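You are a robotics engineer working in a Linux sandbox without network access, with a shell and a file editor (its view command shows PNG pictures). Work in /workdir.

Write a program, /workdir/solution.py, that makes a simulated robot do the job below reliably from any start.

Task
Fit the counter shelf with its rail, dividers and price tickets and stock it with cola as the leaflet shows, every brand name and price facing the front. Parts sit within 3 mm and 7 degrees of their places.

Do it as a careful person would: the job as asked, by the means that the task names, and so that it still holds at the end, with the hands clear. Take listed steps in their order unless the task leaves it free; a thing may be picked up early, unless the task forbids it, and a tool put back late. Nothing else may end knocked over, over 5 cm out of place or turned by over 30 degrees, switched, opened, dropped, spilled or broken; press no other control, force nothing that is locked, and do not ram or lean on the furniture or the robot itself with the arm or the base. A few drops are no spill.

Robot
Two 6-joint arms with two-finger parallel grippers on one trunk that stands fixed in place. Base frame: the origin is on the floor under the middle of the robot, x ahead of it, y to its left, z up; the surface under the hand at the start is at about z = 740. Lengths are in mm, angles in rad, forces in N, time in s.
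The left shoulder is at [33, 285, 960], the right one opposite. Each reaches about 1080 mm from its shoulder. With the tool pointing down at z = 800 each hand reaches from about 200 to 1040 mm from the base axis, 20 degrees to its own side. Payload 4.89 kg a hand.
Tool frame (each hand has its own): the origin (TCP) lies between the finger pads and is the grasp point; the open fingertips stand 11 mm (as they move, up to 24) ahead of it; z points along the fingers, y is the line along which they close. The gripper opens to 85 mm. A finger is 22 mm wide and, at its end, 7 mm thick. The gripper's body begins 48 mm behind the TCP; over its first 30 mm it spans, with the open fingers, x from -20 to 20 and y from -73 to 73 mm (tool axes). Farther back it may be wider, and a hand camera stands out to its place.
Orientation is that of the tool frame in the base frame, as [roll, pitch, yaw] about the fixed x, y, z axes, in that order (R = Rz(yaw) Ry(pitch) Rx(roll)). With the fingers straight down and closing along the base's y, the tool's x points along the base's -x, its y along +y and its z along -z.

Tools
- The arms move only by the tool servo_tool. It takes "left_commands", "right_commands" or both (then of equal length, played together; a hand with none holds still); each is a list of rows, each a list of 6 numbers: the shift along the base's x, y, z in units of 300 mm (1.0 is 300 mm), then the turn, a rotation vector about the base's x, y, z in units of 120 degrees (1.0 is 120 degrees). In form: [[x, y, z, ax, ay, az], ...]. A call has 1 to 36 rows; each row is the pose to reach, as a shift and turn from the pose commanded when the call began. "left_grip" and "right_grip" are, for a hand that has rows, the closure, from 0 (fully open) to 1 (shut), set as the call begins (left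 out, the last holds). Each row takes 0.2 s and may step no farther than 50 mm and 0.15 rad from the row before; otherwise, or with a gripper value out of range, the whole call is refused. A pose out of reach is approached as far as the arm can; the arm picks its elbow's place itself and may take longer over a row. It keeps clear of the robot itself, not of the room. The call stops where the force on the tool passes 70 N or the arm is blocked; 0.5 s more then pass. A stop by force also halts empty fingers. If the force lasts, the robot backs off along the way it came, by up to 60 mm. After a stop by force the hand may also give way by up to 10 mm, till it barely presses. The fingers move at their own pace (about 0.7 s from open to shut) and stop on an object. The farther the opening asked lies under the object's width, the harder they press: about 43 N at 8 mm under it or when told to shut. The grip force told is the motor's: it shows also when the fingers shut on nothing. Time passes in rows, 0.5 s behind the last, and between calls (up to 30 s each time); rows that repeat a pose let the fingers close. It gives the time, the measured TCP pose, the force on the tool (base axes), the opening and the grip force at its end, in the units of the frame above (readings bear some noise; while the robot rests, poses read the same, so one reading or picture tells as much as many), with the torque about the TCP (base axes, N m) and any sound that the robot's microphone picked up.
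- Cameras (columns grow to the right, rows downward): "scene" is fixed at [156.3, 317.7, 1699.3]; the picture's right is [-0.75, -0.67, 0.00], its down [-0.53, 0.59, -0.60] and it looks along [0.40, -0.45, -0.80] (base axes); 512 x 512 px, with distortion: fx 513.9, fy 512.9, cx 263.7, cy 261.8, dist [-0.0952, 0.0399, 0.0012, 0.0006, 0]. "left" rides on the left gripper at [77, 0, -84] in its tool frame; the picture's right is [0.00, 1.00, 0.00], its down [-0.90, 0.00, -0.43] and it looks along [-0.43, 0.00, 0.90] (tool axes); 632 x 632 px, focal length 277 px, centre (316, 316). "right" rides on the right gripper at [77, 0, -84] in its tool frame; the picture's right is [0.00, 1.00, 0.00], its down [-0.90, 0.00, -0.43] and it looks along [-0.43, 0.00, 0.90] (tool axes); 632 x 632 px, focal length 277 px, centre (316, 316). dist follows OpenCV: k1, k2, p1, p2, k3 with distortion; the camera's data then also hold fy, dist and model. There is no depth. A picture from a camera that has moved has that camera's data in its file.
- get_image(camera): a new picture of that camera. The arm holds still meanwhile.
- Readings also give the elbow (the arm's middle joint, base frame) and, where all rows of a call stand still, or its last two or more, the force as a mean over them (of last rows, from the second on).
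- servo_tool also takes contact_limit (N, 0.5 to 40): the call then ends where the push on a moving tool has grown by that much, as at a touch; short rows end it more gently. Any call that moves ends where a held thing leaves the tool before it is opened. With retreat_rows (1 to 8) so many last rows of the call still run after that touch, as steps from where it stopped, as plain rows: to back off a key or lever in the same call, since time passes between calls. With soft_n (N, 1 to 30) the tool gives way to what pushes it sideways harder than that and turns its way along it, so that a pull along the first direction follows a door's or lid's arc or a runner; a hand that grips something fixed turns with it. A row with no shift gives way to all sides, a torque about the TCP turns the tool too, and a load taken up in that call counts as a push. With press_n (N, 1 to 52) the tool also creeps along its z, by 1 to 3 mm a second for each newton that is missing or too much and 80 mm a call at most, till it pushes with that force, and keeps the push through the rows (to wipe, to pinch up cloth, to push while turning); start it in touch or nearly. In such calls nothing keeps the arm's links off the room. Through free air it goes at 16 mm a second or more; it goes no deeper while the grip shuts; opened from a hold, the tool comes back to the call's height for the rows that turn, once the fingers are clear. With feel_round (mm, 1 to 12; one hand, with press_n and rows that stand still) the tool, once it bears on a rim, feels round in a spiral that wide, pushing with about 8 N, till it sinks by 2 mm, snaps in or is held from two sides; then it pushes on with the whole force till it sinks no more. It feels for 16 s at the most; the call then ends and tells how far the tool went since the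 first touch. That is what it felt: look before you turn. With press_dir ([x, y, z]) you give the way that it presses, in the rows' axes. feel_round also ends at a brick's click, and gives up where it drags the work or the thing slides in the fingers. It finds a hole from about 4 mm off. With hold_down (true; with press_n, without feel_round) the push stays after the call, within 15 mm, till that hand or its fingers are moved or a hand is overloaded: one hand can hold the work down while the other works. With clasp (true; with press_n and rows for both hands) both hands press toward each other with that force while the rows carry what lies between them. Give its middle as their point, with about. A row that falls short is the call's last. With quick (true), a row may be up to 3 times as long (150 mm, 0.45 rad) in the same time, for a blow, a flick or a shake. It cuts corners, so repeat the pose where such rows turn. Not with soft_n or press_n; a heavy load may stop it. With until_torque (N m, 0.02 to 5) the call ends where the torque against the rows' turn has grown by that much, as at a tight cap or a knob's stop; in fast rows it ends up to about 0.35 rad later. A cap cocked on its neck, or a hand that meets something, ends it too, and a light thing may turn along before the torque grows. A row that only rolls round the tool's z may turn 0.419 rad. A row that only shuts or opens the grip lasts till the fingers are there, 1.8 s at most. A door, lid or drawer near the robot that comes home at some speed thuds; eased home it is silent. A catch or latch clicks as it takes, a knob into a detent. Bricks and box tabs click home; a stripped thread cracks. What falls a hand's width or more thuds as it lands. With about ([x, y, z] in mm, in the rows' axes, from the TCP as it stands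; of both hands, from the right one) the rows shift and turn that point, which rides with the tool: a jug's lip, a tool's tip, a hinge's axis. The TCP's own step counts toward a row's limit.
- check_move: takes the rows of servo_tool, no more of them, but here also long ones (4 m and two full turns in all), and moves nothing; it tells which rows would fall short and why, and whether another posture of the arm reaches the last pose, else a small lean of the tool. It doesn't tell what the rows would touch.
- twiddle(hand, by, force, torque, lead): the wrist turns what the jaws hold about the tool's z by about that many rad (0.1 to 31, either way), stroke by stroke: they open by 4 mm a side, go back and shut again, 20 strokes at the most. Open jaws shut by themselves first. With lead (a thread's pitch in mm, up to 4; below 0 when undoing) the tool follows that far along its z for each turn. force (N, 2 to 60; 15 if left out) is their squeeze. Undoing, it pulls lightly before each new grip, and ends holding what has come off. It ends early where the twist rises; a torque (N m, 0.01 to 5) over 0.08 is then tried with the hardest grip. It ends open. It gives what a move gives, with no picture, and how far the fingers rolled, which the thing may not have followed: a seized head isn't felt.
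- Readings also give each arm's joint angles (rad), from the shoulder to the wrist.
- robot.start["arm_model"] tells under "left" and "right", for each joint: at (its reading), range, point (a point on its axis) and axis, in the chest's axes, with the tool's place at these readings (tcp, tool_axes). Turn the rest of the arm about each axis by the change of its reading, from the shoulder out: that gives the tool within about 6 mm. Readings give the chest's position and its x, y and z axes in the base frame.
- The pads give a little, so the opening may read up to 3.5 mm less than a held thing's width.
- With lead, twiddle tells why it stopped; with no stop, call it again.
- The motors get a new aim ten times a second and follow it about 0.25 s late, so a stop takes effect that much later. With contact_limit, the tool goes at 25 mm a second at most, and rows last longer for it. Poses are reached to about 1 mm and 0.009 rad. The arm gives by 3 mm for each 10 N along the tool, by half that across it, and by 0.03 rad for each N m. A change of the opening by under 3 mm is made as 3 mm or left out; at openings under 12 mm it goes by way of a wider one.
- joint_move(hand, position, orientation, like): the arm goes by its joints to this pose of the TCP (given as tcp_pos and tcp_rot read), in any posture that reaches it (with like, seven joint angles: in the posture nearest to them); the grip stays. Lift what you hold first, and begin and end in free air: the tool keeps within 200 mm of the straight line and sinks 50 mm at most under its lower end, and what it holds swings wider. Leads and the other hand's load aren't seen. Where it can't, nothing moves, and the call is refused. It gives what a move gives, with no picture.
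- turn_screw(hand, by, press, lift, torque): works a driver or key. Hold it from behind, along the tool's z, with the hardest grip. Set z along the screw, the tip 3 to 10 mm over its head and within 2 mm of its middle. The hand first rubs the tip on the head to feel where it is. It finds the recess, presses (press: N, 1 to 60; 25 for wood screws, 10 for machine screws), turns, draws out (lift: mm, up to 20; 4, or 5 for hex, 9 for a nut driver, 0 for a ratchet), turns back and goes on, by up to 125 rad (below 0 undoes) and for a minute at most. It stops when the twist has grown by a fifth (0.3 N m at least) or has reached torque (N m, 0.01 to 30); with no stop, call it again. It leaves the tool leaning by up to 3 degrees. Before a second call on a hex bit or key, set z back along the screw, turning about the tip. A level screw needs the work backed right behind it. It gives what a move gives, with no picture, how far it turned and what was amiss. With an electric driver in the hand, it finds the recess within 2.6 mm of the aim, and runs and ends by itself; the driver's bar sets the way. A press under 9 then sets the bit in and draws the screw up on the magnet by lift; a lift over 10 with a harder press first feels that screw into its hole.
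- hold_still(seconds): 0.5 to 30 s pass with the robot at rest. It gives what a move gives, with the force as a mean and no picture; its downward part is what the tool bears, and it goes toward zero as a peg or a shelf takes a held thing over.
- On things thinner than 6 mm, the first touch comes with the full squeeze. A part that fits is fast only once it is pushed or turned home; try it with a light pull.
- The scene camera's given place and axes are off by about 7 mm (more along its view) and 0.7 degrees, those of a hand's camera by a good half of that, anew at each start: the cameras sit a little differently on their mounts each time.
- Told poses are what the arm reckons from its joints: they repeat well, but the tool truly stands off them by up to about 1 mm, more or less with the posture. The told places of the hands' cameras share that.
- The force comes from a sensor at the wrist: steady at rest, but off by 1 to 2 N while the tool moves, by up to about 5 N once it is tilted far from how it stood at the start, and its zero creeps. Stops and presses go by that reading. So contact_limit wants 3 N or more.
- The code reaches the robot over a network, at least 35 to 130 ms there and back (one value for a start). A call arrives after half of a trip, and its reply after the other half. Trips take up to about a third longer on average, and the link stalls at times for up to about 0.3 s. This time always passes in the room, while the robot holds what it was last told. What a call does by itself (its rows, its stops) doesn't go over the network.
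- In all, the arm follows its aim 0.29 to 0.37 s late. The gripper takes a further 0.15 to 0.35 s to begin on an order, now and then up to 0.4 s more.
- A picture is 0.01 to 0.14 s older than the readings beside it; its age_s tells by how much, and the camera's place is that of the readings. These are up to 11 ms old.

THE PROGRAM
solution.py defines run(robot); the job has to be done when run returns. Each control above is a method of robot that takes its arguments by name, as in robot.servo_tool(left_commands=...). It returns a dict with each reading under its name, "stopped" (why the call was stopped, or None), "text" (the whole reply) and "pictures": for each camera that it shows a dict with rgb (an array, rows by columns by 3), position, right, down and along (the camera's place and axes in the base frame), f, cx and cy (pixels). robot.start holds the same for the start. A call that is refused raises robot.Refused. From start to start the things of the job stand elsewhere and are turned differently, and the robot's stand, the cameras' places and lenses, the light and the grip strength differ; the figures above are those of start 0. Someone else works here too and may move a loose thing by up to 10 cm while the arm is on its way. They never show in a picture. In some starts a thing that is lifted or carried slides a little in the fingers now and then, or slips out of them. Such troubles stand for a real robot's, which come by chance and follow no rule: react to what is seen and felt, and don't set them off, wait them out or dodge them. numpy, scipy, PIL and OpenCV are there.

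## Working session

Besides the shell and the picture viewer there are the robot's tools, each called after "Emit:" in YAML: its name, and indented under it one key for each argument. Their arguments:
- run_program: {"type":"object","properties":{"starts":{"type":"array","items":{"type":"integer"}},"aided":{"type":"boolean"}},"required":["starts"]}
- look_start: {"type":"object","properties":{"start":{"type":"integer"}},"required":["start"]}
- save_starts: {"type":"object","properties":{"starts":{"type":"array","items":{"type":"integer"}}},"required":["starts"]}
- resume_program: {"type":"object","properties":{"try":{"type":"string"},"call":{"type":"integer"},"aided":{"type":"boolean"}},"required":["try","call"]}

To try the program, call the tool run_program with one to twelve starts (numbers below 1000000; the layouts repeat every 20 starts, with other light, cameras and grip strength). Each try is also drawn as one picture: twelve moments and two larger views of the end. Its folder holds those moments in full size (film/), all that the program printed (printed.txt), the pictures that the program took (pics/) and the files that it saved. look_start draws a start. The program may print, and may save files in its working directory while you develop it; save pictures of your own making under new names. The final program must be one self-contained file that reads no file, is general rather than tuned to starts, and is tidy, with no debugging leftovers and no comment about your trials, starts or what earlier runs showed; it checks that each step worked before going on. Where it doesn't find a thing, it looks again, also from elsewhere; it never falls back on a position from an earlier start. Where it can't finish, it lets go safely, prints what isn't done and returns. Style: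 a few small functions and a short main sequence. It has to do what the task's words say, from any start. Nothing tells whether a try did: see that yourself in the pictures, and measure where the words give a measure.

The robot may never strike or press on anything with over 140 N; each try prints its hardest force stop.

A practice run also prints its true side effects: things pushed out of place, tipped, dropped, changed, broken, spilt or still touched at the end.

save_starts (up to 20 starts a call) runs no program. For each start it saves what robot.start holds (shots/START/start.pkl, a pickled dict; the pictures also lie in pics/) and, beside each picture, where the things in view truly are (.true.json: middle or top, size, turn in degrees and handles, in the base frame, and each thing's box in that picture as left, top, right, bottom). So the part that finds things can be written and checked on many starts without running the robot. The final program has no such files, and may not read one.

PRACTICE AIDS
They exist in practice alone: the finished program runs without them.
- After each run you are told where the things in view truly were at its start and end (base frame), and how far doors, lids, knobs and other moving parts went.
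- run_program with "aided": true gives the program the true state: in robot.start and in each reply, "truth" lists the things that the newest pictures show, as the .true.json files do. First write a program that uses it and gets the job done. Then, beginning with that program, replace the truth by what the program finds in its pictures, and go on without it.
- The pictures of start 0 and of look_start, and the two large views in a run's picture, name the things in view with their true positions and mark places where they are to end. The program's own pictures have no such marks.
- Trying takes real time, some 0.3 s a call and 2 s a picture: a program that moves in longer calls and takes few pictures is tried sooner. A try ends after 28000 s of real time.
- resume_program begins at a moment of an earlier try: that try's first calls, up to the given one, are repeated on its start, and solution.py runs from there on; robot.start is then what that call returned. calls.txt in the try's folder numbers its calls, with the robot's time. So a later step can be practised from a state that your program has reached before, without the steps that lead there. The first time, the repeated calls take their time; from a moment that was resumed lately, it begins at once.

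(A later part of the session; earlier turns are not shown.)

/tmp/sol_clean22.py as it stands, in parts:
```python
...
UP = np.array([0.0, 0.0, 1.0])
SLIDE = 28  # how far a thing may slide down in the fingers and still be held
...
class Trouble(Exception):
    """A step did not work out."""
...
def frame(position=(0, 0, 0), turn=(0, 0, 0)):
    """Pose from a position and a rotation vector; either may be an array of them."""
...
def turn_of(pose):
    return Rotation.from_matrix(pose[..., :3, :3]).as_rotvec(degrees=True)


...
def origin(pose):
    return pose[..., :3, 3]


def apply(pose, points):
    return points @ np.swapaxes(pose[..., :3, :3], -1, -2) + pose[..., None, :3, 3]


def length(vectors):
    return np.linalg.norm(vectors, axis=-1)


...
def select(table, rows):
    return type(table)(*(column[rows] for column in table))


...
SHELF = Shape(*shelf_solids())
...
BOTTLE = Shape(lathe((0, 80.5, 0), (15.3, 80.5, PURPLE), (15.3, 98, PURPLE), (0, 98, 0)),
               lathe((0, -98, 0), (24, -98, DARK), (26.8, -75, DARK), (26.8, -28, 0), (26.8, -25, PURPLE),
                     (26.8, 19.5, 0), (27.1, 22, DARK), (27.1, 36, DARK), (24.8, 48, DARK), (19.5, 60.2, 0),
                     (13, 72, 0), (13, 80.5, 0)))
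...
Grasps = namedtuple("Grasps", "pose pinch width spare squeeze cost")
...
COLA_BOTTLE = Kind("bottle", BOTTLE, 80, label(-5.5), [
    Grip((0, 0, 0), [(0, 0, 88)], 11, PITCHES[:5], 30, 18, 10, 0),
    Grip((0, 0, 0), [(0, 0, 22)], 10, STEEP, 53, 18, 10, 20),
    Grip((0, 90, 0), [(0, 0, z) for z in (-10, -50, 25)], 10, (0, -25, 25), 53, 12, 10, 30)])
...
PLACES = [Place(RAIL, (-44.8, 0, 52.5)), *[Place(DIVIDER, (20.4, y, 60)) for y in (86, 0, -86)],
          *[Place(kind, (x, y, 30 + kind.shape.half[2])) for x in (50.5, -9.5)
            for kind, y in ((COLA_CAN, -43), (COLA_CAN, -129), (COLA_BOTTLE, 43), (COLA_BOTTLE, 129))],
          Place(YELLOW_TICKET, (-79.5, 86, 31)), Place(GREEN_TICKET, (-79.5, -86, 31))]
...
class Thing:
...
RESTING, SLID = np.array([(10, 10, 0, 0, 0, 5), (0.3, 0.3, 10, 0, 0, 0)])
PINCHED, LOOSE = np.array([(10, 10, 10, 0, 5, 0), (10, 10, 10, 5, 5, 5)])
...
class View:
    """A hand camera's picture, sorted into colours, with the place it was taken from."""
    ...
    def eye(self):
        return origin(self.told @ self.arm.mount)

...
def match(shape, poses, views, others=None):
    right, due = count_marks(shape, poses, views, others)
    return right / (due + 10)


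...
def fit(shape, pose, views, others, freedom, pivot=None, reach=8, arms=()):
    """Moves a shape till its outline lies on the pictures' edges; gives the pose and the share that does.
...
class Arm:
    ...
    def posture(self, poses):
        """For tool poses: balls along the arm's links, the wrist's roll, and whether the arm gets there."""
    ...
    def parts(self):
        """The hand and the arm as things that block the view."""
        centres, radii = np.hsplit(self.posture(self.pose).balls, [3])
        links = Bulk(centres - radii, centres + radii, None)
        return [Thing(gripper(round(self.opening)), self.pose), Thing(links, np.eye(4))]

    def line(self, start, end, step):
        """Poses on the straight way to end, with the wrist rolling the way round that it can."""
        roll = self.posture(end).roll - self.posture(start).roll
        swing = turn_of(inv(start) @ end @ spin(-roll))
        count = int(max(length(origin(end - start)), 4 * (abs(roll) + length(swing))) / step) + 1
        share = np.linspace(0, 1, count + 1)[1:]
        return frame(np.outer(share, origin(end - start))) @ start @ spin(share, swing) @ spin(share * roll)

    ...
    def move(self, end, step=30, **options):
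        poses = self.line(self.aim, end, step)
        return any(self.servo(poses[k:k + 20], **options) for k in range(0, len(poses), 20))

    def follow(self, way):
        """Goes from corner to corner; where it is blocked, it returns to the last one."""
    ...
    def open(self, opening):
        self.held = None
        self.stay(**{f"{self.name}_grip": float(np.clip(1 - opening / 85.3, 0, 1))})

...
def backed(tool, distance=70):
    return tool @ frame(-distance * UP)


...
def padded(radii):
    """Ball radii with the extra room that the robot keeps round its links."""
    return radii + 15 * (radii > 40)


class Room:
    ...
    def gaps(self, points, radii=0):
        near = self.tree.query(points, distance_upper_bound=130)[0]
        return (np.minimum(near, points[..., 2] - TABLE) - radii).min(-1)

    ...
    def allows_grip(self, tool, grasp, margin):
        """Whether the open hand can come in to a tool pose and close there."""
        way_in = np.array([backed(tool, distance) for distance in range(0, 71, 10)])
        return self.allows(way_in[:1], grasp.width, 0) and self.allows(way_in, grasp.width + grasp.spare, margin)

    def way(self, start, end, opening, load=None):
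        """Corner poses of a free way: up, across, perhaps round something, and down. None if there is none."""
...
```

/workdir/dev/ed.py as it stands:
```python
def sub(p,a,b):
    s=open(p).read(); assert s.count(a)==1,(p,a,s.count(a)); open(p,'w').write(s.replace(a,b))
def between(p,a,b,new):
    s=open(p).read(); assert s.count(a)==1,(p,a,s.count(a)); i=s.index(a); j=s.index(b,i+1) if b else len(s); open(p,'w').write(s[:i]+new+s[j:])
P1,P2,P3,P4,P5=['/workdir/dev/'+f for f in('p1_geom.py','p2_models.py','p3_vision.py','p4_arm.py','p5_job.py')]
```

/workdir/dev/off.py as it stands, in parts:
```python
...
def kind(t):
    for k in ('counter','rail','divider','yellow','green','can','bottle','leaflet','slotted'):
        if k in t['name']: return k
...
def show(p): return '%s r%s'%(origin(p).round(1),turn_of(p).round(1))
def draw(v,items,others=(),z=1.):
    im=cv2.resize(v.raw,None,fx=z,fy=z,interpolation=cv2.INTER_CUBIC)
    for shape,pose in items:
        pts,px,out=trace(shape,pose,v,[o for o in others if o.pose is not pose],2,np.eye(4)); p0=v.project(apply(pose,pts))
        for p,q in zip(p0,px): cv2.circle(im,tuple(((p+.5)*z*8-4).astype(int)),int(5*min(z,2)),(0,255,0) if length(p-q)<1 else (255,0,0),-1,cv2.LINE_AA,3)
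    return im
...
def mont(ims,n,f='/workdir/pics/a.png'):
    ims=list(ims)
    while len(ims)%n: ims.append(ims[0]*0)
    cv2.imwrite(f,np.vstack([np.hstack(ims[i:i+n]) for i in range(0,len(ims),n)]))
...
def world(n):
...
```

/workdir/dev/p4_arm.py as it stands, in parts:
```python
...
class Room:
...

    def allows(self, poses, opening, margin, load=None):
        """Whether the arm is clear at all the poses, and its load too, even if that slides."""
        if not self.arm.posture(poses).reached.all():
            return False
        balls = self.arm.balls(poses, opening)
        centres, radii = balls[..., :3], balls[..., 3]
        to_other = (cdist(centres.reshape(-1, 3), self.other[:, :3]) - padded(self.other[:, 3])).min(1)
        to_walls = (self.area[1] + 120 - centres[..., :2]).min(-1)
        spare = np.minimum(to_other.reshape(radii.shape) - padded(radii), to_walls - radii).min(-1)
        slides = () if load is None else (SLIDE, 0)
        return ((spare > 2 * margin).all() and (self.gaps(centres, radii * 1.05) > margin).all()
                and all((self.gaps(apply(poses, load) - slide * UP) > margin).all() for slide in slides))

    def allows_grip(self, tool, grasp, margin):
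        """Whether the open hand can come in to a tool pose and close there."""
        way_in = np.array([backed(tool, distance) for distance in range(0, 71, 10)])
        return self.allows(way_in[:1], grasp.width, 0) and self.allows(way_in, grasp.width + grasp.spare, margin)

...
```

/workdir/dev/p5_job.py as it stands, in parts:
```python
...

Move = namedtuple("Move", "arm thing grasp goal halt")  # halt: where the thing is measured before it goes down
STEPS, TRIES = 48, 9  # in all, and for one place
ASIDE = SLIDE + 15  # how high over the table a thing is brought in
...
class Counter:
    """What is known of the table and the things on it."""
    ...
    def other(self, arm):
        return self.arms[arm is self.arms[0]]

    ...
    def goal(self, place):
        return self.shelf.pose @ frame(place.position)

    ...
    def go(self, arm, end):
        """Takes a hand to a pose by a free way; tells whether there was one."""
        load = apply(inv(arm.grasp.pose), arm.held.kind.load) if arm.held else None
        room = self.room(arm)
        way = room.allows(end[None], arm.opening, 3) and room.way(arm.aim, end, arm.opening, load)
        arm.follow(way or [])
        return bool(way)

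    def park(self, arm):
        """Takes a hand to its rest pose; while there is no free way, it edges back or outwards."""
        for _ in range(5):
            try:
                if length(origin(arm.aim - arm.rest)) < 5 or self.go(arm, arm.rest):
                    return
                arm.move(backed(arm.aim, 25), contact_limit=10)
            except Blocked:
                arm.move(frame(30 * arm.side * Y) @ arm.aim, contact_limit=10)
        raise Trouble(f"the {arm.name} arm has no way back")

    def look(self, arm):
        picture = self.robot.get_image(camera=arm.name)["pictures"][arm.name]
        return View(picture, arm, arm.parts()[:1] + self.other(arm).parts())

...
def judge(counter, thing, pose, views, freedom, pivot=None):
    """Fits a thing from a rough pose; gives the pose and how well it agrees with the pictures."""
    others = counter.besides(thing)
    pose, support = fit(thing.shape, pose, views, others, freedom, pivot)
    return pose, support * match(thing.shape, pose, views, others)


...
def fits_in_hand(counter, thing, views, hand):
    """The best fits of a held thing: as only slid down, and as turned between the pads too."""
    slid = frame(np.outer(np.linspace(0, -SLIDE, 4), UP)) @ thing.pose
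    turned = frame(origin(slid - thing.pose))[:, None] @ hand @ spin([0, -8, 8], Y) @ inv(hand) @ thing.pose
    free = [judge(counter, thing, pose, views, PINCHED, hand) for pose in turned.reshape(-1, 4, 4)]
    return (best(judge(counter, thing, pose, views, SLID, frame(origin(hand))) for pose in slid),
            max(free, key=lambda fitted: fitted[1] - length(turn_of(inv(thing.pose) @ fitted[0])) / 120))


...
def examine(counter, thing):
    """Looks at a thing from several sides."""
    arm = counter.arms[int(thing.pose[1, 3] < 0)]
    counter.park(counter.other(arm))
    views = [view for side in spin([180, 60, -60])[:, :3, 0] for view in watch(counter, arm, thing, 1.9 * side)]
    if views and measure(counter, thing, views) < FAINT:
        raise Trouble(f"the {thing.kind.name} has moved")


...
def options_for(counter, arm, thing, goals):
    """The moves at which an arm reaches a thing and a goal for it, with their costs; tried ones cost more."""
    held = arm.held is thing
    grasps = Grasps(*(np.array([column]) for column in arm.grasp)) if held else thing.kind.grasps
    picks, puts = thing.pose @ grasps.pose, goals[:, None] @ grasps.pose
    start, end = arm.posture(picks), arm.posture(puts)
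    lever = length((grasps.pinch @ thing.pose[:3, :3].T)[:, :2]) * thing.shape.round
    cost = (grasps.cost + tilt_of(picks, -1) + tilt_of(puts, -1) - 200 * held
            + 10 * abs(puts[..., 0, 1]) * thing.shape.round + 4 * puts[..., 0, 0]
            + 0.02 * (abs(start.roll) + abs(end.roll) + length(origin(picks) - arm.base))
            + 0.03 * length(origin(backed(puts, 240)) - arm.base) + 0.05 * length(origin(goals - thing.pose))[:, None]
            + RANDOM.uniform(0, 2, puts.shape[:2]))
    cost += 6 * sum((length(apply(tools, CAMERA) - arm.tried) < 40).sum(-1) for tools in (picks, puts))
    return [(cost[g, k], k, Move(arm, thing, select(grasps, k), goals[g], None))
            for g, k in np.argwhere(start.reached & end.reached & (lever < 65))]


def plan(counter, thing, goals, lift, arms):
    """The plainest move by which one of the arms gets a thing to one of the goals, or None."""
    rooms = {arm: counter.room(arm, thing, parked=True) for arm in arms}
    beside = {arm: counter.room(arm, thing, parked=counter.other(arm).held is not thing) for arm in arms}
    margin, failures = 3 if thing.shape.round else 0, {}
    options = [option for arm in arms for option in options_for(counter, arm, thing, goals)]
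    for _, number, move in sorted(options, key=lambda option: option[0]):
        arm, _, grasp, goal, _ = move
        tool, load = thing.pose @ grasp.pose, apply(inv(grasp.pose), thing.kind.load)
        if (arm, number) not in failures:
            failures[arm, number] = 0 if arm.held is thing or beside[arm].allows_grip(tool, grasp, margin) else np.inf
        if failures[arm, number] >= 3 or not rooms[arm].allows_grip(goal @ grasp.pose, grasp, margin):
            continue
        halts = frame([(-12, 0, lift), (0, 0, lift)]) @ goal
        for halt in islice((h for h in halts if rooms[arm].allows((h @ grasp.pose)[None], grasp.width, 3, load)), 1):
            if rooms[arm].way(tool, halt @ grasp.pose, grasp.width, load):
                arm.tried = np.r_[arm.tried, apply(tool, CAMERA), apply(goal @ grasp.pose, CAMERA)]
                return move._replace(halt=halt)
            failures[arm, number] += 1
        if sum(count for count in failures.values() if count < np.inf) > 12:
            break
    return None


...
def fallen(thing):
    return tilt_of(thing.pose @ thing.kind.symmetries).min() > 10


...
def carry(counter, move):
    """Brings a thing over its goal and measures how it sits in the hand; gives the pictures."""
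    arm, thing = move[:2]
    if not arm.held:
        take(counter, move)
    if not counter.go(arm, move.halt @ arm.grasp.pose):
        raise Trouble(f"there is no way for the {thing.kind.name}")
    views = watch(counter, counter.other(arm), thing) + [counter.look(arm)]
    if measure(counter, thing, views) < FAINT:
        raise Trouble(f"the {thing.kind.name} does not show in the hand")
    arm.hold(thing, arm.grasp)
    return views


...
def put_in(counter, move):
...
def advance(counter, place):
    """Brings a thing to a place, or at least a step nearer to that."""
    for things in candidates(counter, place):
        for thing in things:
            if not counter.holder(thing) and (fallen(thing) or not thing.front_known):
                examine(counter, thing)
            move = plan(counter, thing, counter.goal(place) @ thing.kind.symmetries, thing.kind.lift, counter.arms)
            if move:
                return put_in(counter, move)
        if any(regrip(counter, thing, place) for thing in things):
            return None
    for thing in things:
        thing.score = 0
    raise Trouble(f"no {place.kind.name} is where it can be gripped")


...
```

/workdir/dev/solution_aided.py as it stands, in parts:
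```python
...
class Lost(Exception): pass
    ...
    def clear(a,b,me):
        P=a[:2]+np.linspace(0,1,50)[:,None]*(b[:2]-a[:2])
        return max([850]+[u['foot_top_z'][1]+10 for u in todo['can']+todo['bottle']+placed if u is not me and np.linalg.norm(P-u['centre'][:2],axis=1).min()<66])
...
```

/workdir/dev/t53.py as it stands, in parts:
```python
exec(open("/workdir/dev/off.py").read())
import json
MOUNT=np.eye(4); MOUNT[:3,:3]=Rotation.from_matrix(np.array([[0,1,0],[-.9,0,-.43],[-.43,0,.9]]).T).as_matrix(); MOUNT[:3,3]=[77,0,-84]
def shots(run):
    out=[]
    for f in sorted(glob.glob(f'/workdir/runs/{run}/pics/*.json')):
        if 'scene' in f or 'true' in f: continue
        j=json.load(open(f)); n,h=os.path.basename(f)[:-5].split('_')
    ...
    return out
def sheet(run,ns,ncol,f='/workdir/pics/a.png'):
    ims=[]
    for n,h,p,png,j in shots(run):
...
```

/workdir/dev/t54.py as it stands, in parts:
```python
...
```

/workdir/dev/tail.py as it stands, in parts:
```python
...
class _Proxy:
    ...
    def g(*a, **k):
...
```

View /workdir/pics/a.png

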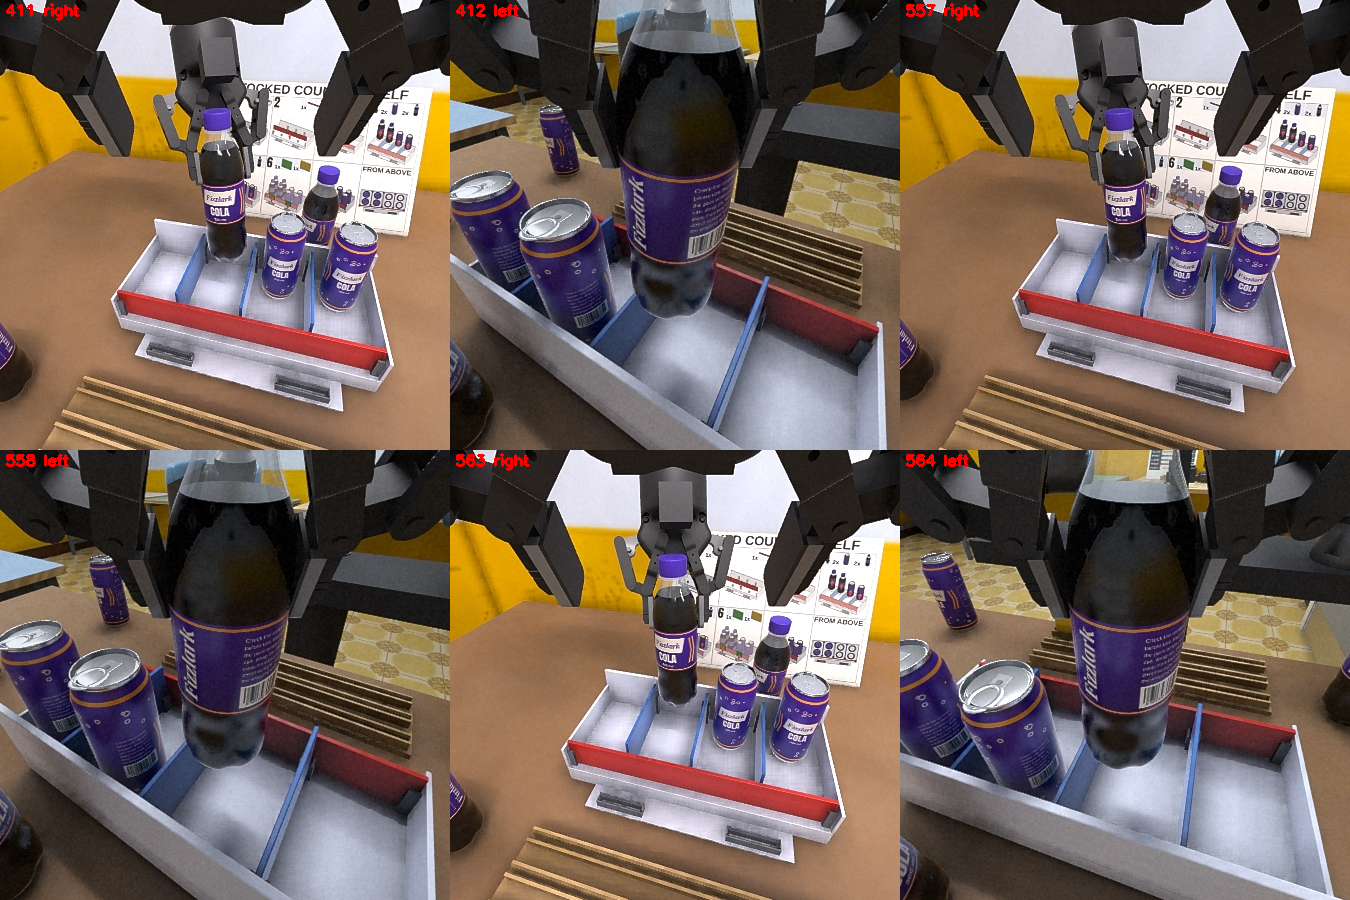

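```bash
cd /workdir; cat > dev/t55.py <<'E'
exec(open("/workdir/dev/t53.py").read().split("if __name__")[0])
run='022_start108'
S={s[0]:s for s in shots(run)}
c=world(8); c.things=[]
def view(n,poses={},op={}):
    n,h,p,png,j=S[n]; a=c.arms[h=='right']; a.pose=a.aim=p
    pic=dict(j); pic['rgb']=cv2.imread(png)[:,:,::-1].copy()
    v=View(pic,a,a.parts()[:1]+c.other(a).parts()); v.raw=pic['rgb']; return v
L,R=c.arms
first=[min(n for n in S if S[n][1]==h and n>0) for h in('left','right')]
for n in first: view(n)
L.pose=L.rest;R.pose=R.rest
ns=[n for n in S if n>0][:14]; print(ns)
vs=[]
for n in ns:
    L.pose=L.rest;R.pose=R.rest; vs.append(view(n))
for reach in (12,4):
    pose,sup=fit(SHELF,c.shelf.pose,vs,[],RESTING,reach=reach,arms=c.arms); c.shelf.pose=pose; print(show(pose),sup,[show(a.mount) for a in c.arms])
if __name__=='__main__':
  for nr,nl in((411,412),(563,564)):
    L.pose=S[nl][2]; L.opening=51; R.opening=85
    vs=[view(nr),view(nl)]
    t=Thing(BOTTLE,frame((origin(c.shelf.pose@frame((50.5-12,43,128+80))))),COLA_BOTTLE); t.front_known=True
    c.things=[t]
    if nr==411: g=inv(t.pose)@L.pose; print('grasp',show(g))
    t.pose=L.pose@inv(g)
    L.held=t; L.grasp=Grasps(g,0,53,18,10,0)
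    print('start',show(t.pose))
    for name,V in(('both',vs),('right',vs[:1]),('left',vs[1:])):
        a,b=fits_in_hand(c,t,V,L.pose); print(name,show(a[0]),'%.2f'%a[1],show(b[0]),'%.2f'%b[1])
        p,s=fit(BOTTLE,t.pose,V,[],LOOSE); print('   loose',show(p),'%.2f %.2f'%(s,match(BOTTLE,p,V,[])), 'in tool',show(inv(L.pose)@p), show(inv(g)))
    p,s=fit(BOTTLE,t.pose,vs[:1],[],LOOSE); p,s=fit(BOTTLE,p,vs,[],LOOSE); print('seq',show(p),s,match(BOTTLE,p,vs,[]),show(inv(L.pose)@p))
    if nr==411: mont([draw(v,[(BOTTLE,q)],[],1)[::-1,::-1,::-1] for q in (t.pose,p) for v in vs],2)
E
python dev/t55.py
```

```text
[8, 11, 13, 17, 19, 22, 27, 30, 33, 37, 42, 45, 48, 52]
[676.2  49.1 740. ] r[ 0.  0. -0.] 0.7538603668998284 ['[-1.2  0.8  1. ] r[0.  0.3 0.4]', '[ -1.7  -2.1 -13.9] r[-0.1 -0.2  0.2]']
[676.2  49.  740. ] r[ 0.   0.  -0.1] 0.7547787378894999 ['[-1.3  0.7  1. ] r[-0.   0.3  0.4]', '[ -1.7  -2.  -14. ] r[-0.  -0.2  0.2]']
grasp [ 6.6  3.3 30.6] r[160.9  43.5 -43.6]
start [714.7  92.  948. ] r[ 0. -0. -0.]
both [714.6  92.2 945.3] r[ 0. -0. -0.] 0.13 [711.1  93.5 944.6] r[-1.9  3.2  0. ] 0.21
   loose [711.8  91.7 945.2] r[-4.4  2.5 -0. ] 0.39 0.67 in tool [ 8.3 -1.7 33.9] r[-165.1  -45.7   39.1] [ 9.1 -0.5 30.1] r[-160.9  -43.5   43.6]
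right [714.7  92.  944.8] r[ 0. -0. -0.] 0.21 [712.1  95.4 944.3] r[-2.1  3.7 -0. ] 0.25
   loose [719.   92.7 943.6] r[-4.2  0.5 -0. ] 0.48 0.72 in tool [14.9  1.1 31.8] r[-164.7  -46.    42.1] [ 9.1 -0.5 30.1] r[-160.9  -43.5   43.6]
left [714.7  92.1 945.5] r[ 0. -0. -0.] 0.05 [712.3  91.6 945.3] r[-1.1  1.9 -0. ] 0.11
   loose [712.   92.  945.7] r[-5.   3.2  0. ] 0.37 0.63 in tool [ 8.3 -1.9 33.3] r[-165.8  -46.    37.9] [ 9.1 -0.5 30.1] r[-160.9  -43.5   43.6]
seq [713.   90.7 945.2] r[-5.   1.8 -0. ] 0.37328094302554027 0.6521739130434783 [ 8.7 -0.2 33.6] r[-165.5  -46.2   40. ]
start [719.1  89.4 951.6] r[  1.3  -3.4 -13.2]
both [719.   89.5 949.1] r[  1.3  -3.4 -13.2] 0.16 [716.6  91.8 948.2] r[ -0.1  -0.1 -13.2] 0.25
   loose [716.6  89.9 948.5] r[ -2.   -0.2 -13.3] 0.41 0.70 in tool [ 8.5 -1.8 33.9] r[-164.5  -45.3   38.9] [ 9.1 -0.5 30.1] r[-160.9  -43.5   43.6]
right [719.1  89.5 949.1] r[  1.3  -3.4 -13.2] 0.23 [717.4  91.3 948.7] r[  0.6  -1.6 -13.3] 0.26
   loose [722.3  91.2 947.8] r[ -1.2  -2.2 -13.3] 0.48 0.73 in tool [14.1 -1.3 31.9] r[-163.4  -45.    41.8] [ 9.1 -0.5 30.1] r[-160.9  -43.5   43.6]
left [719.   89.5 946.6] r[  1.3  -3.4 -13.2] 0.11 [716.5  91.6 947.7] r[  0.2  -0.9 -13.2] 0.21
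   loose [716.9  90.6 948.6] r[ -1.9  -0.3 -13.3] 0.38 0.58 in tool [ 8.9 -2.3 33.6] r[-164.4  -45.2   39. ] [ 9.1 -0.5 30.1] r[-160.9  -43.5   43.6]
seq [716.6  90.  948.5] r[ -2.   -0.3 -13.3] 0.4163424124513619 0.695906432748538 [ 8.6 -1.8 33.9] r[-164.5  -45.3   38.9]
```

View /workdir/pics/a.png

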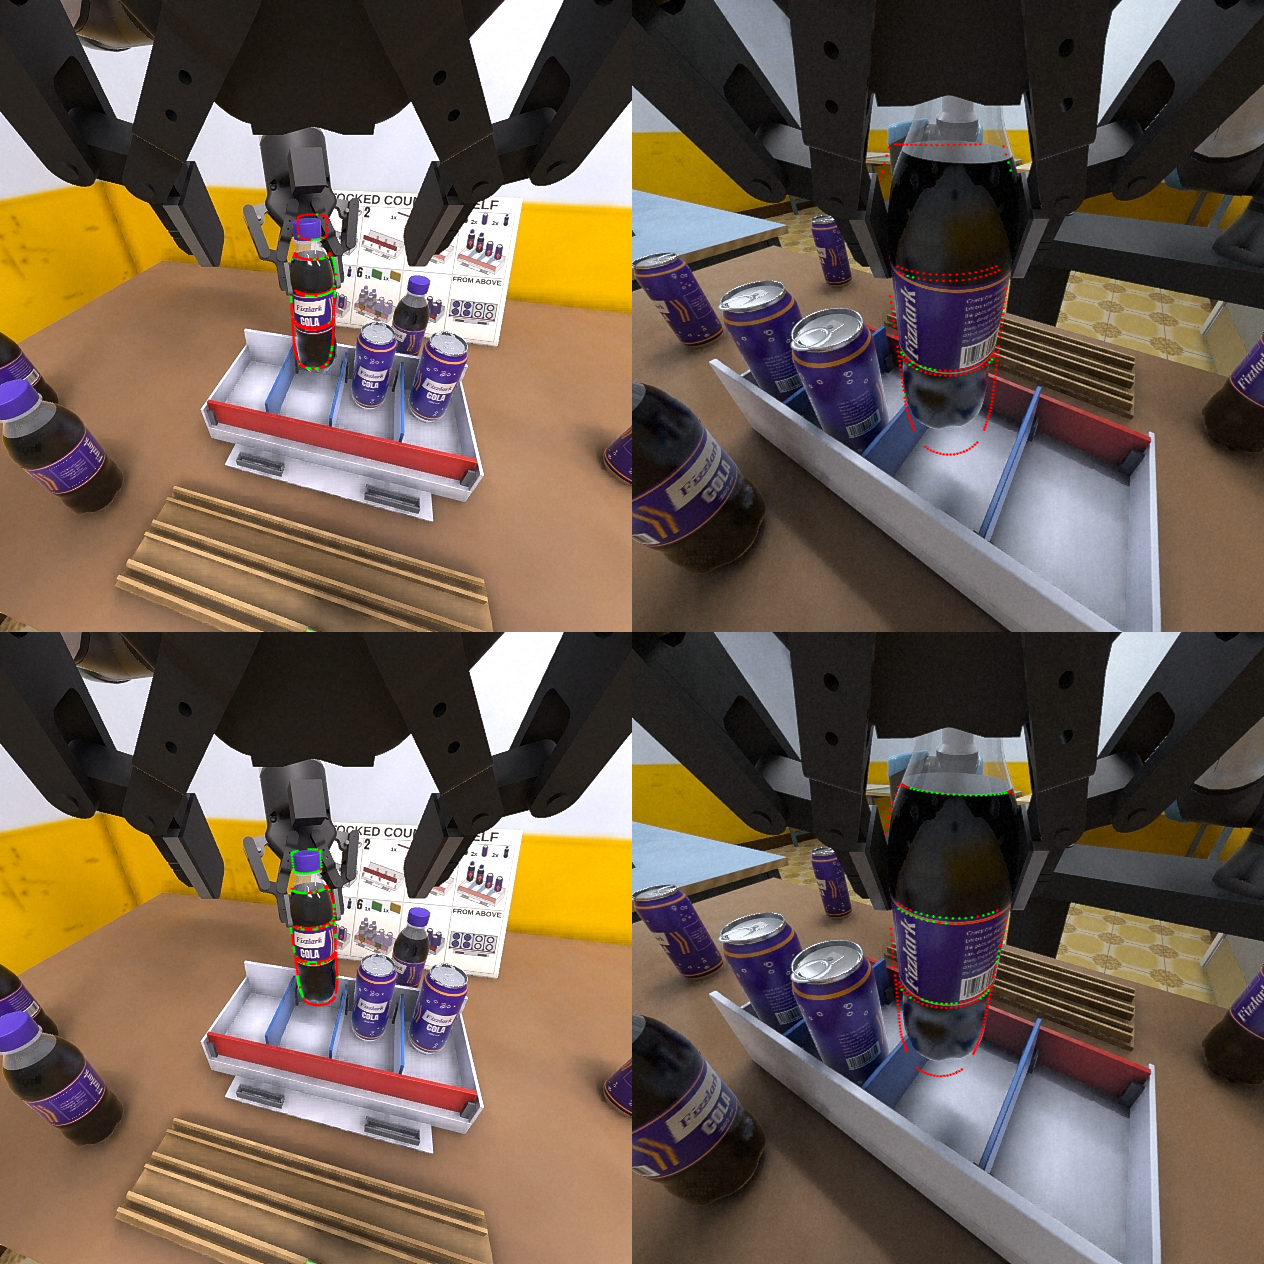

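```bash
cd /workdir; mkdir -p /tmp/bak22 && cp dev/p[1-5]_*.py /tmp/bak22/; cat > /tmp/e1.py <<'E'
import sys; sys.path.insert(0,'/workdir/dev')
from ed import *
between(P4,'    def allows(self, poses, opening, margin, load=None):','    def allows_grip(','''    def clearance(self, poses, opening):
        """How much room the arm has at each of the poses; it needs twice as much from walls and the other arm."""
        balls = self.arm.balls(poses, opening)
        centres, radii = balls[..., :3], balls[..., 3]
        to_other = (cdist(centres.reshape(-1, 3), self.other[:, :3]) - padded(self.other[:, 3])).min(1)
        to_walls = (self.area[1] + 120 - centres[..., :2]).min(-1)
        spare = np.minimum(to_other.reshape(radii.shape) - padded(radii), to_walls - radii).min(-1)
        return np.minimum(spare / 2, self.gaps(centres, radii * 1.05))

    def allows(self, poses, opening, margin, load=None):
        """Whether the arm is clear at all the poses, and its load too, even if that slides."""
        slides = () if load is None else (SLIDE, 0)
        return (self.arm.posture(poses).reached.all() and (self.clearance(poses, opening) > margin).all()
                and all((self.gaps(apply(poses, load) - slide * UP) > margin).all() for slide in slides))

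''')
between(P5,'    def park(self, arm):','    def look(self, arm):','''    def edge_away(self, arm):
        """Takes a short step that gives the hand more room, or else brings it nearer to its rest pose."""
        room, homeward = self.room(arm), arm.line(arm.aim, arm.rest, 20)[0]
        steps = [*frame(20 * np.r_[np.eye(3), -np.eye(3)]) @ arm.aim, backed(arm.aim, 20), homeward]

        def worth(end):
            clearance = room.clearance(arm.line(arm.aim, end, 7), arm.opening).clip(None, 20)
            left = length(origin(end - arm.rest)) + 2 * length(turn_of(inv(end) @ arm.rest))
            return 4 * clearance.min() + 2 * clearance[-1] + 30 * arm.posture(end).reached - left

        for end in sorted(steps, key=worth, reverse=True):
            with suppress(Blocked):
                if not arm.move(end, 10, contact_limit=10):
                    return

    def park(self, arm):
        """Takes a hand to its rest pose; while there is no free way, it edges away."""
        for _ in range(12):
            with suppress(Blocked):
                if length(origin(arm.aim - arm.rest)) < 5 or self.go(arm, arm.rest):
                    return
            self.edge_away(arm)
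        raise Trouble(f"the {arm.name} arm has no way back")

''')
sub(P5,'''Move = namedtuple("Move", "arm thing grasp goal halt")  # halt: where the thing is measured before it goes down
''','''# A move; halt is where the thing is measured before it goes down, and way is how the tool gets there.
Move = namedtuple("Move", "arm thing grasp goal halt way", defaults=(None, None))
''')
sub(P5,"select(grasps, k), goals[g], None))","select(grasps, k), goals[g]))")
sub(P5,"        arm, _, grasp, goal, _ = move\n","        arm, _, grasp, goal = move[:4]\n")
sub(P5,"            if rooms[arm].way(tool, halt @ grasp.pose, grasp.width, load):","            if way := rooms[arm].way(tool, halt @ grasp.pose, grasp.width, load):")
sub(P5,"move._replace(halt=halt)","move._replace(halt=halt, way=way)")
sub(P5,'''        raise Trouble(f"there is no way for the {thing.kind.name}")
''','''        counter.park(counter.other(arm))
        arm.follow(move.way)
''')
sub(P5,'''    free = [judge(counter, thing, pose, views, PINCHED, hand) for pose in turned.reshape(-1, 4, 4)]
''','''    freedom = LOOSE if thing.shape.round else PINCHED
    free = [judge(counter, thing, pose, views, freedom, hand) for pose in turned.reshape(-1, 4, 4)]
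''')
sub(P5,'''            move = plan(counter, thing, counter.goal(place) @ thing.kind.symmetries, thing.kind.lift, counter.arms)
            if move:
                return put_in(counter, move)
''','''            goals = counter.goal(place) @ thing.kind.symmetries
            stand_up_first = thing.kind is COLA_BOTTLE and fallen(thing)  # only its cap gives a true grip
            if not stand_up_first and (move := plan(counter, thing, goals, thing.kind.lift, counter.arms)):
                return put_in(counter, move)
''')
E
python /tmp/e1.py; cat dev/t36.py; cat dev/t51.py; cat dev/t49.py
```

```text
exec(open("/workdir/dev/t35.py").read().split("if __name__")[0]); _log=lambda *a:None
res={}; t0=time.time()
for it in D[int(sys.argv[1])::2]:
    s=setup(it)
    if not s or it['run']=='014_start5': continue
    c,arm,th,V,true=s; ts=[t for t in it['truth'] if 'counter' in t['name']]
    se=origin(fit(SHELF,c.shelf.pose,V,c.things,0.3*RESTING)[0])-ts[0]['centre'] if ts else np.zeros(3); se[2]=0
    p0=th.pose; sc=measure(c,th,V); e=origin(th.pose)-true['centre']-se
    res.setdefault(it['name'].split()[-1],[]).append(e)
    S=[x[1] for x in _last['scores']]
    if length(e[:2])>1.9 or abs(e[2])>2.2 or length(origin(p0)-true['centre'])>8 or abs(tilt_of(th.pose@FLIPS).min()-true['tilt']%180)>1.3: print(it['run'],it['n'],it['name'],(origin(p0)-true['centre']).round(1),e.round(1),'%.2f'%sc,S[:4],max(S[4:]),'%.1f'%tilt_of(th.pose),true['tilt'])
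for name,e in res.items(): e=np.array(e); print('%-9s n%d mean'%(name,len(e)),e.mean(0).round(2),'sd',e.std(0).round(2),'worst',np.sort(length(e[:,:2]))[-3:].round(1))
print(time.time()-t0)
exec(open("/workdir/dev/t49.py").read().rsplit("if __name__",1)[0])
_plan=plan
for run,lo,hi,k in eval(sys.argv[1]):
    c,V,ths=load_case(run,lo,hi,k); _l=_log; _log=lambda *a:None
    for th in ths:
        pl=[p for p in PLACES if p.kind is th.kind][0]; th.front_known=True
        for step in range(4):
            t=time.time(); m=plan(c,th,c.goal(pl)@th.kind.symmetries,th.kind.lift,c.arms); what='direct'
            if not m: m=plan_aside(c,th,pl,c.arms); what='aside'
            print('  ',what,show(th.pose),m and (m.arm.name,tilt_of(th.pose@m.grasp.pose,-1).round(),m.grasp.width,show(m.goal),'way',c.room(m.arm).way(m.arm.rest,backed(th.pose@m.grasp.pose),m.grasp.width+m.grasp.spare) is not None),'%.0fs'%(time.time()-t))
            if not m or what=='direct': break
            th.pose=m.goal
    _log=_l
exec(open("/workdir/dev/t30.py").read().split("if __name__")[0])
def why(room,poses,opening,margin=3):
    arm=room.arm; b=arm.balls(poses,opening); ce,ra=b[...,:3],b[...,3]
    to_other=(cdist(ce.reshape(-1,3),room.other[:,:3])-padded(room.other[:,3])).min(1).reshape(ra.shape)-padded(ra)
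    return 'reached',arm.posture(poses).reached.astype(int),'other',to_other.min(-1).round(),'things',room.gaps(ce,ra*1.05).round()
def load_case(run,lo,hi,k):
    c,V,odd=scene(run,lo,hi,k); print(run,[(o['name'],o['centre'],o['tilt']) for o in odd])
    for kk in {kind(o) for o in odd}: find_missing(c,KD[kk],V,[])
    ths=[t for t in c.things if t.kind is KD[k] and min(length(origin(t.pose)-o['centre']) for o in odd)<20]
    return c,V,ths
if __name__=='__main__':
  for run,lo,hi,k in eval(sys.argv[1]):
    c,V,ths=load_case(run,lo,hi,k)
    for th in ths:
        pl=[p for p in PLACES if p.kind is th.kind][0]; th.front_known=True
        for _ in range(2):
            m=plan(c,th,c.goal(pl)@th.kind.symmetries,th.kind.lift,c.arms)
            if m:
                a=m.arm; end=backed(th.pose@m.grasp.pose); room=c.room(a); o=m.grasp.width+m.grasp.spare
                print(show(end),why(room,end[None],o),room.way(a.aim,end,o) is not None, c.room(a,alone=True).way(a.aim,end,o) is not None)
                print(why(room,a.line(end,raised(end,1020),30),o)); print(why(room,a.line(a.aim,raised(end,1020),60),o))
```

```bash
cd /workdir; (python dev/t36.py 0 > /tmp/a0.txt 2>&1 & python dev/t36.py 1 > /tmp/a1.txt 2>&1; wait); cat /tmp/a0.txt /tmp/a1.txt | cut -c1-200; python dev/t55.py | grep -E "^(both|start)"
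```

```text
020_start33 57 rail [ 0.3  2.2 -0.3] [ 1.4  1.6 -0.9] 0.48 [0.59, 0.59, 0.56, 0.6] 0.6 0.2 0
020_start36 90 divider [0.1 0.4 0.2] [-0.3  0.9  2.4] 0.57 [0.54, 0.52, 0.52, 0.52] 0.57 0.3 0
rail      n2 mean [0.59 1.09 0.48] sd [0.79 0.56 1.42] worst [0.6 2.1]
divider   n22 mean [-0.07 -0.1   0.73] sd [0.46 0.58 0.74] worst [1.1 1.1 1.2]
can       n24 mean [0.25 0.17 0.17] sd [0.59 0.44 0.39] worst [1.3 1.3 1.5]
bottle    n29 mean [ 0.12 -0.2  -0.2 ] sd [0.53 0.45 0.47] worst [1.2 1.3 1.3]
ticket    n13 mean [-0.4   0.2  -0.13] sd [0.42 0.48 0.34] worst [1.1 1.2 1.3]
77.039057970047
020_start35 56 rail [-0.1 -0.6  0.3] [-0.7 -0.1  3.5] 0.32 [0.4, 0.4, 0.41, 0.41] 0.48 0.3 0
divider   n14 mean [-0.16  0.15  0.96] sd [0.34 0.33 0.51] worst [0.6 0.8 1. ]
can       n24 mean [0.3  0.13 0.21] sd [0.58 0.47 0.4 ] worst [1.3 1.3 1.5]
bottle    n29 mean [ 0.25 -0.19 -0.28] sd [0.48 0.58 0.44] worst [1.4 1.4 1.5]
ticket    n12 mean [-0.26  0.27  0.  ] sd [0.47 0.55 0.7 ] worst [1.1 1.1 1.3]
rail      n10 mean [-0.36 -0.07  1.21] sd [0.4  0.42 0.91] worst [0.8 1.  1.4]
76.87778663635254
start [714.7  92.  948. ] r[ 0. -0. -0.]
both [714.6  92.2 945.3] r[ 0. -0. -0.] 0.13 [711.8  91.4 945.2] r[-4.6  2.5  0.2] 0.24
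start [719.1  89.4 951.6] r[  1.3  -3.4 -13.2]
both [719.   89.5 949.1] r[  1.3  -3.4 -13.2] 0.16 [716.7  89.8 948.5] r[ -2.2  -0.4 -13.3] 0.30
```

```bash
cd /workdir; cat > dev/t56.py <<'E'
exec(open("/workdir/dev/t54.py").read().rsplit("if __name__",1)[0])
# park from awkward poses with an ideal arm
R=np.random.default_rng(int(sys.argv[1]))
trail=[]
def servo(s,poses,**o):
    trail.extend(poses); s.pose=s.aim=poses[-1]; return False
Arm.servo=servo
n=0;bad=0;t0=time.time();steps=[]
_edge=Counter.edge_away
def edge(c,a): steps[-1]+=1; _edge(c,a)
Counter.edge_away=edge
while n<40:
    lay=int(R.integers(20)); c=world(lay); a=c.arms[int(R.integers(2))]
    t=c.things[int(R.integers(len(c.things)))]; g=select(t.kind.grasps,int(R.integers(len(t.kind.grasps.cost))))
    pose=t.pose if R.random()<.5 else c.goal([p for p in PLACES if p.kind is t.kind][0])
    tool=pose@g.pose; t.score=0
    if not c.room(a).allows_grip(tool,g,0): continue
    tool=backed(frame(R.uniform(0,120)*UP)@tool,30); a.pose=a.aim=tool; a.opening=min(85,g.width+20); room=c.room(a)
    if room.way(a.aim,a.rest,a.opening): continue
    n+=1; steps.append(0); trail.clear(); c0=room.clearance(tool[None],a.opening)[0]
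    try: c.park(a); ok=True
    except Trouble: ok=False
    print(lay,a.name,t.kind.name,show(tool),'reached',a.posture(tool).reached,'clear %.0f min %.0f'%(c0,room.clearance(np.array(trail),a.opening).min()),'steps',steps[-1],ok)
print(time.time()-t0)
E
timeout 500 python dev/t56.py 0
```

```text
(no output)
```

```bash
cd /workdir; sed -i 's/    if room.way(a.aim,a.rest,a.opening): continue/    if a.posture(raised(tool,1020)).reached and a.posture(tool).reached and R.random()<.9 or room.way(a.aim,a.rest,a.opening): continue/; s/    lay=int(R.integers(20)); c=world(lay); a=/    lay=int(R.integers(20)); c=W[lay]; [setattr(t,"score",1) for t in c.things]; [(setattr(a,"pose",a.rest),setattr(a,"aim",a.rest)) for a in c.arms]; a=/; s/^n=0;bad=0/W=[world(k) for k in range(20)]\nn=0;bad=0/' dev/t56.py; (timeout 300 python -u dev/t56.py 0 > /tmp/a0.txt 2>&1 & timeout 300 python -u dev/t56.py 1 > /tmp/a1.txt 2>&1; wait); cat /tmp/a0.txt /tmp/a1.txt | cut -c1-170
```

```text
13 right bottle [415.8 285.6 982.6] r[142.7 -75.9  38.2] reached True clear -2 min 1 steps 1 True
10 right bottle [ 555.8  335.9 1069.7] r[-172.5  -33.5  -22.7] reached False clear 8 min 11 steps 1 True
11 left can [730.2 -53.  993.6] r[-102.  -132.9  -13.4] reached False clear 123 min 116 steps 1 True
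16 right can [ 780.2  -33.  1029.5] r[134.8 103.5 -17.8] reached False clear 141 min 141 steps 1 True
16 right can [ 780.2  -33.  1028.6] r[ 102.  -132.9   13.4] reached False clear 141 min 141 steps 1 True
7 right bottle [726.3 261.4 979.5] r[-115.4   69.3   66.6] reached False clear 92 min 70 steps 1 True
10 right divider [708.1  86.  968.6] r[-178.5    0.    23.5] reached False clear 114 min 117 steps 1 True
0 left can [ 670.2 -200.3 1012.2] r[-159.8  -66.2  -21. ] reached False clear 68 min 41 steps 1 True
17 left can [ 727.5 -143.  1017.6] r[ -46.6 -173.9   -0. ] reached False clear 135 min 66 steps 1 True
17 left can [ 727.5 -143.  1010.6] r[ 109.6 -142.8    0. ] reached False clear 139 min 66 steps 1 True
1 right bottle [ 694.   151.  1078.6] r[ 58.6 170.2  -0. ] reached False clear 119 min 122 steps 2 True
6 right bottle [ 783.    33.5 1084.8] r[-148.4   85.7   19.5] reached False clear 141 min 141 steps 2 True
8 right bottle [ 828.   -43.  1045.8] r[151.8  96.7  -0. ] reached False clear 141 min 141 steps 1 True
11 right bottle [ 722.    52.5 1112.8] r[ 83.3 144.3 -11. ] reached False clear 135 min 138 steps 1 True
11 right bottle [ 831.    76.4 1035.9] r[178.2  -3.1  23.5] reached False clear 141 min 141 steps 1 True
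17 left bottle [ 735.3  -49.2 1096.4] r[159.8  66.2 -21. ] reached False clear 141 min 66 steps 1 True
3 left can [ 522.8 -391.6 1005. ] r[ 120.4 -118.3   15.8] reached False clear 0 min 3 steps 1 True
0 right bottle [ 562.5  120.6 1006.9] r[132.2  89.2 -35.4] reached False clear 69 min 71 steps 1 True
14 left green ticket [ 497.5 -209.2  911.6] r[-110.4 -110.4  -29.6] reached True clear 0 min 4 steps 1 True
1 right bottle [ 706.8  134.  1080.9] r[-145.1   72.3   38.9] reached False clear 141 min 141 steps 1 True
10 left can [ 730.2  -53.  1017.7] r[-102.  -132.9  -13.4] reached False clear 141 min 116 steps 1 True
10 left can [ 720.2 -250.8  998.3] r[107.9 128.6 -14.2] reached False clear 111 min 113 steps 1 True
6 right can [ 770.2  -15.6 1009.2] r[ 85.4 111.3 -35.4] reached False clear 129 min 131 steps 1 True
4 right divider [747.4 136.  950.2] r[-180.    0.    0.] reached False clear 102 min 105 steps 1 True
19 right can [ 646.8   12.2 1015.2] r[  19.6 -148.9    5.3] reached False clear 141 min 141 steps 1 True
3 left bottle [ 840.9  246.5 1070.2] r[  51.2 -157.5    6.7] reached False clear 141 min 91 steps 1 True
8 right can [ 737.5    9.7 1003.1] r[  21.6 -163.7    2.8] reached False clear 79 min 83 steps 1 True
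17 right bottle [ 744.8  -67.  1043.4] r[-161.1   43.2   43.2] reached False clear 141 min 141 steps 1 True
0 left can [ 684.8 -185.7  998.1] r[159.8  66.2 -21. ] reached False clear 134 min 41 steps 1 True
16 right can [787.5 -45.7 994.2] r[ -21.6 -163.7   -2.8] reached False clear 141 min 141 steps 1 True
11 right bottle [ 838.8   65.5 1022. ] r[-99.6 134.6  13.1] reached False clear 141 min 141 steps 1 True
2 left can [ 727.5 -143.  1009.9] r[-109.6 -142.8   -0. ] reached False clear 134 min 66 steps 1 True
16 right can [ 853.1 -293.7  990.2] r[175.7  20.  -23.1] reached False clear 141 min 141 steps 1 True
2 right bottle [ 738.5  -57.  1088.2] r[  -0. -165.   -0.] reached False clear 141 min 141 steps 1 True
6 right bottle [ 725.2  240.7 1038.1] r[-95.9 137.   12.6] reached False clear 114 min 117 steps 2 True
8 left can [ 606.  -216.2  975.7] r[  33.9 -146.7    9.1] reached False clear 100 min 103 steps 1 True
5 right bottle [ 720.7   40.3 1064.7] r[ -20.1 -163.9   -2.6] reached False clear 125 min 116 steps 1 True
10 right bottle [539.9 351.1 949.3] r[ 27.  132.8 -11.2] reached True clear -1 min 2 steps 2 True
7 right bottle [ 387.3  306.4 1002.9] r[140.  -59.4  58. ] reached False clear 23 min 19 steps 1 True
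2 left can [ 727.5 -143.   990.2] r[-180.    0.    0.] reached False clear 133 min 66 steps 1 True
2 left can [ 727.5 -143.  1015.7] r[-173.9  -46.6   -0. ] reached False clear 138 min 66 steps 1 True
18 right can [ 744.8  -53.  1029.9] r[ -39.  -145.5  -10.4] reached False clear 141 min 141 steps 1 True
3 left bottle [ 737.    -1.5 1080.2] r[  42.8 -159.8    5.6] reached False clear 141 min 91 steps 1 True
3 left divider [ 510.7 -264.7  938.5] r[-123.6  115.3   16.3] reached True clear -2 min 1 steps 1 True
16 left bottle [941.7 226.  988.7] r[ 108.3 -112.1   29. ] reached False clear 141 min 108 steps 1 True
18 right bottle [ 735.3   35.2 1087.7] r[-159.8   66.2   21. ] reached False clear 141 min 141 steps 1 True
```

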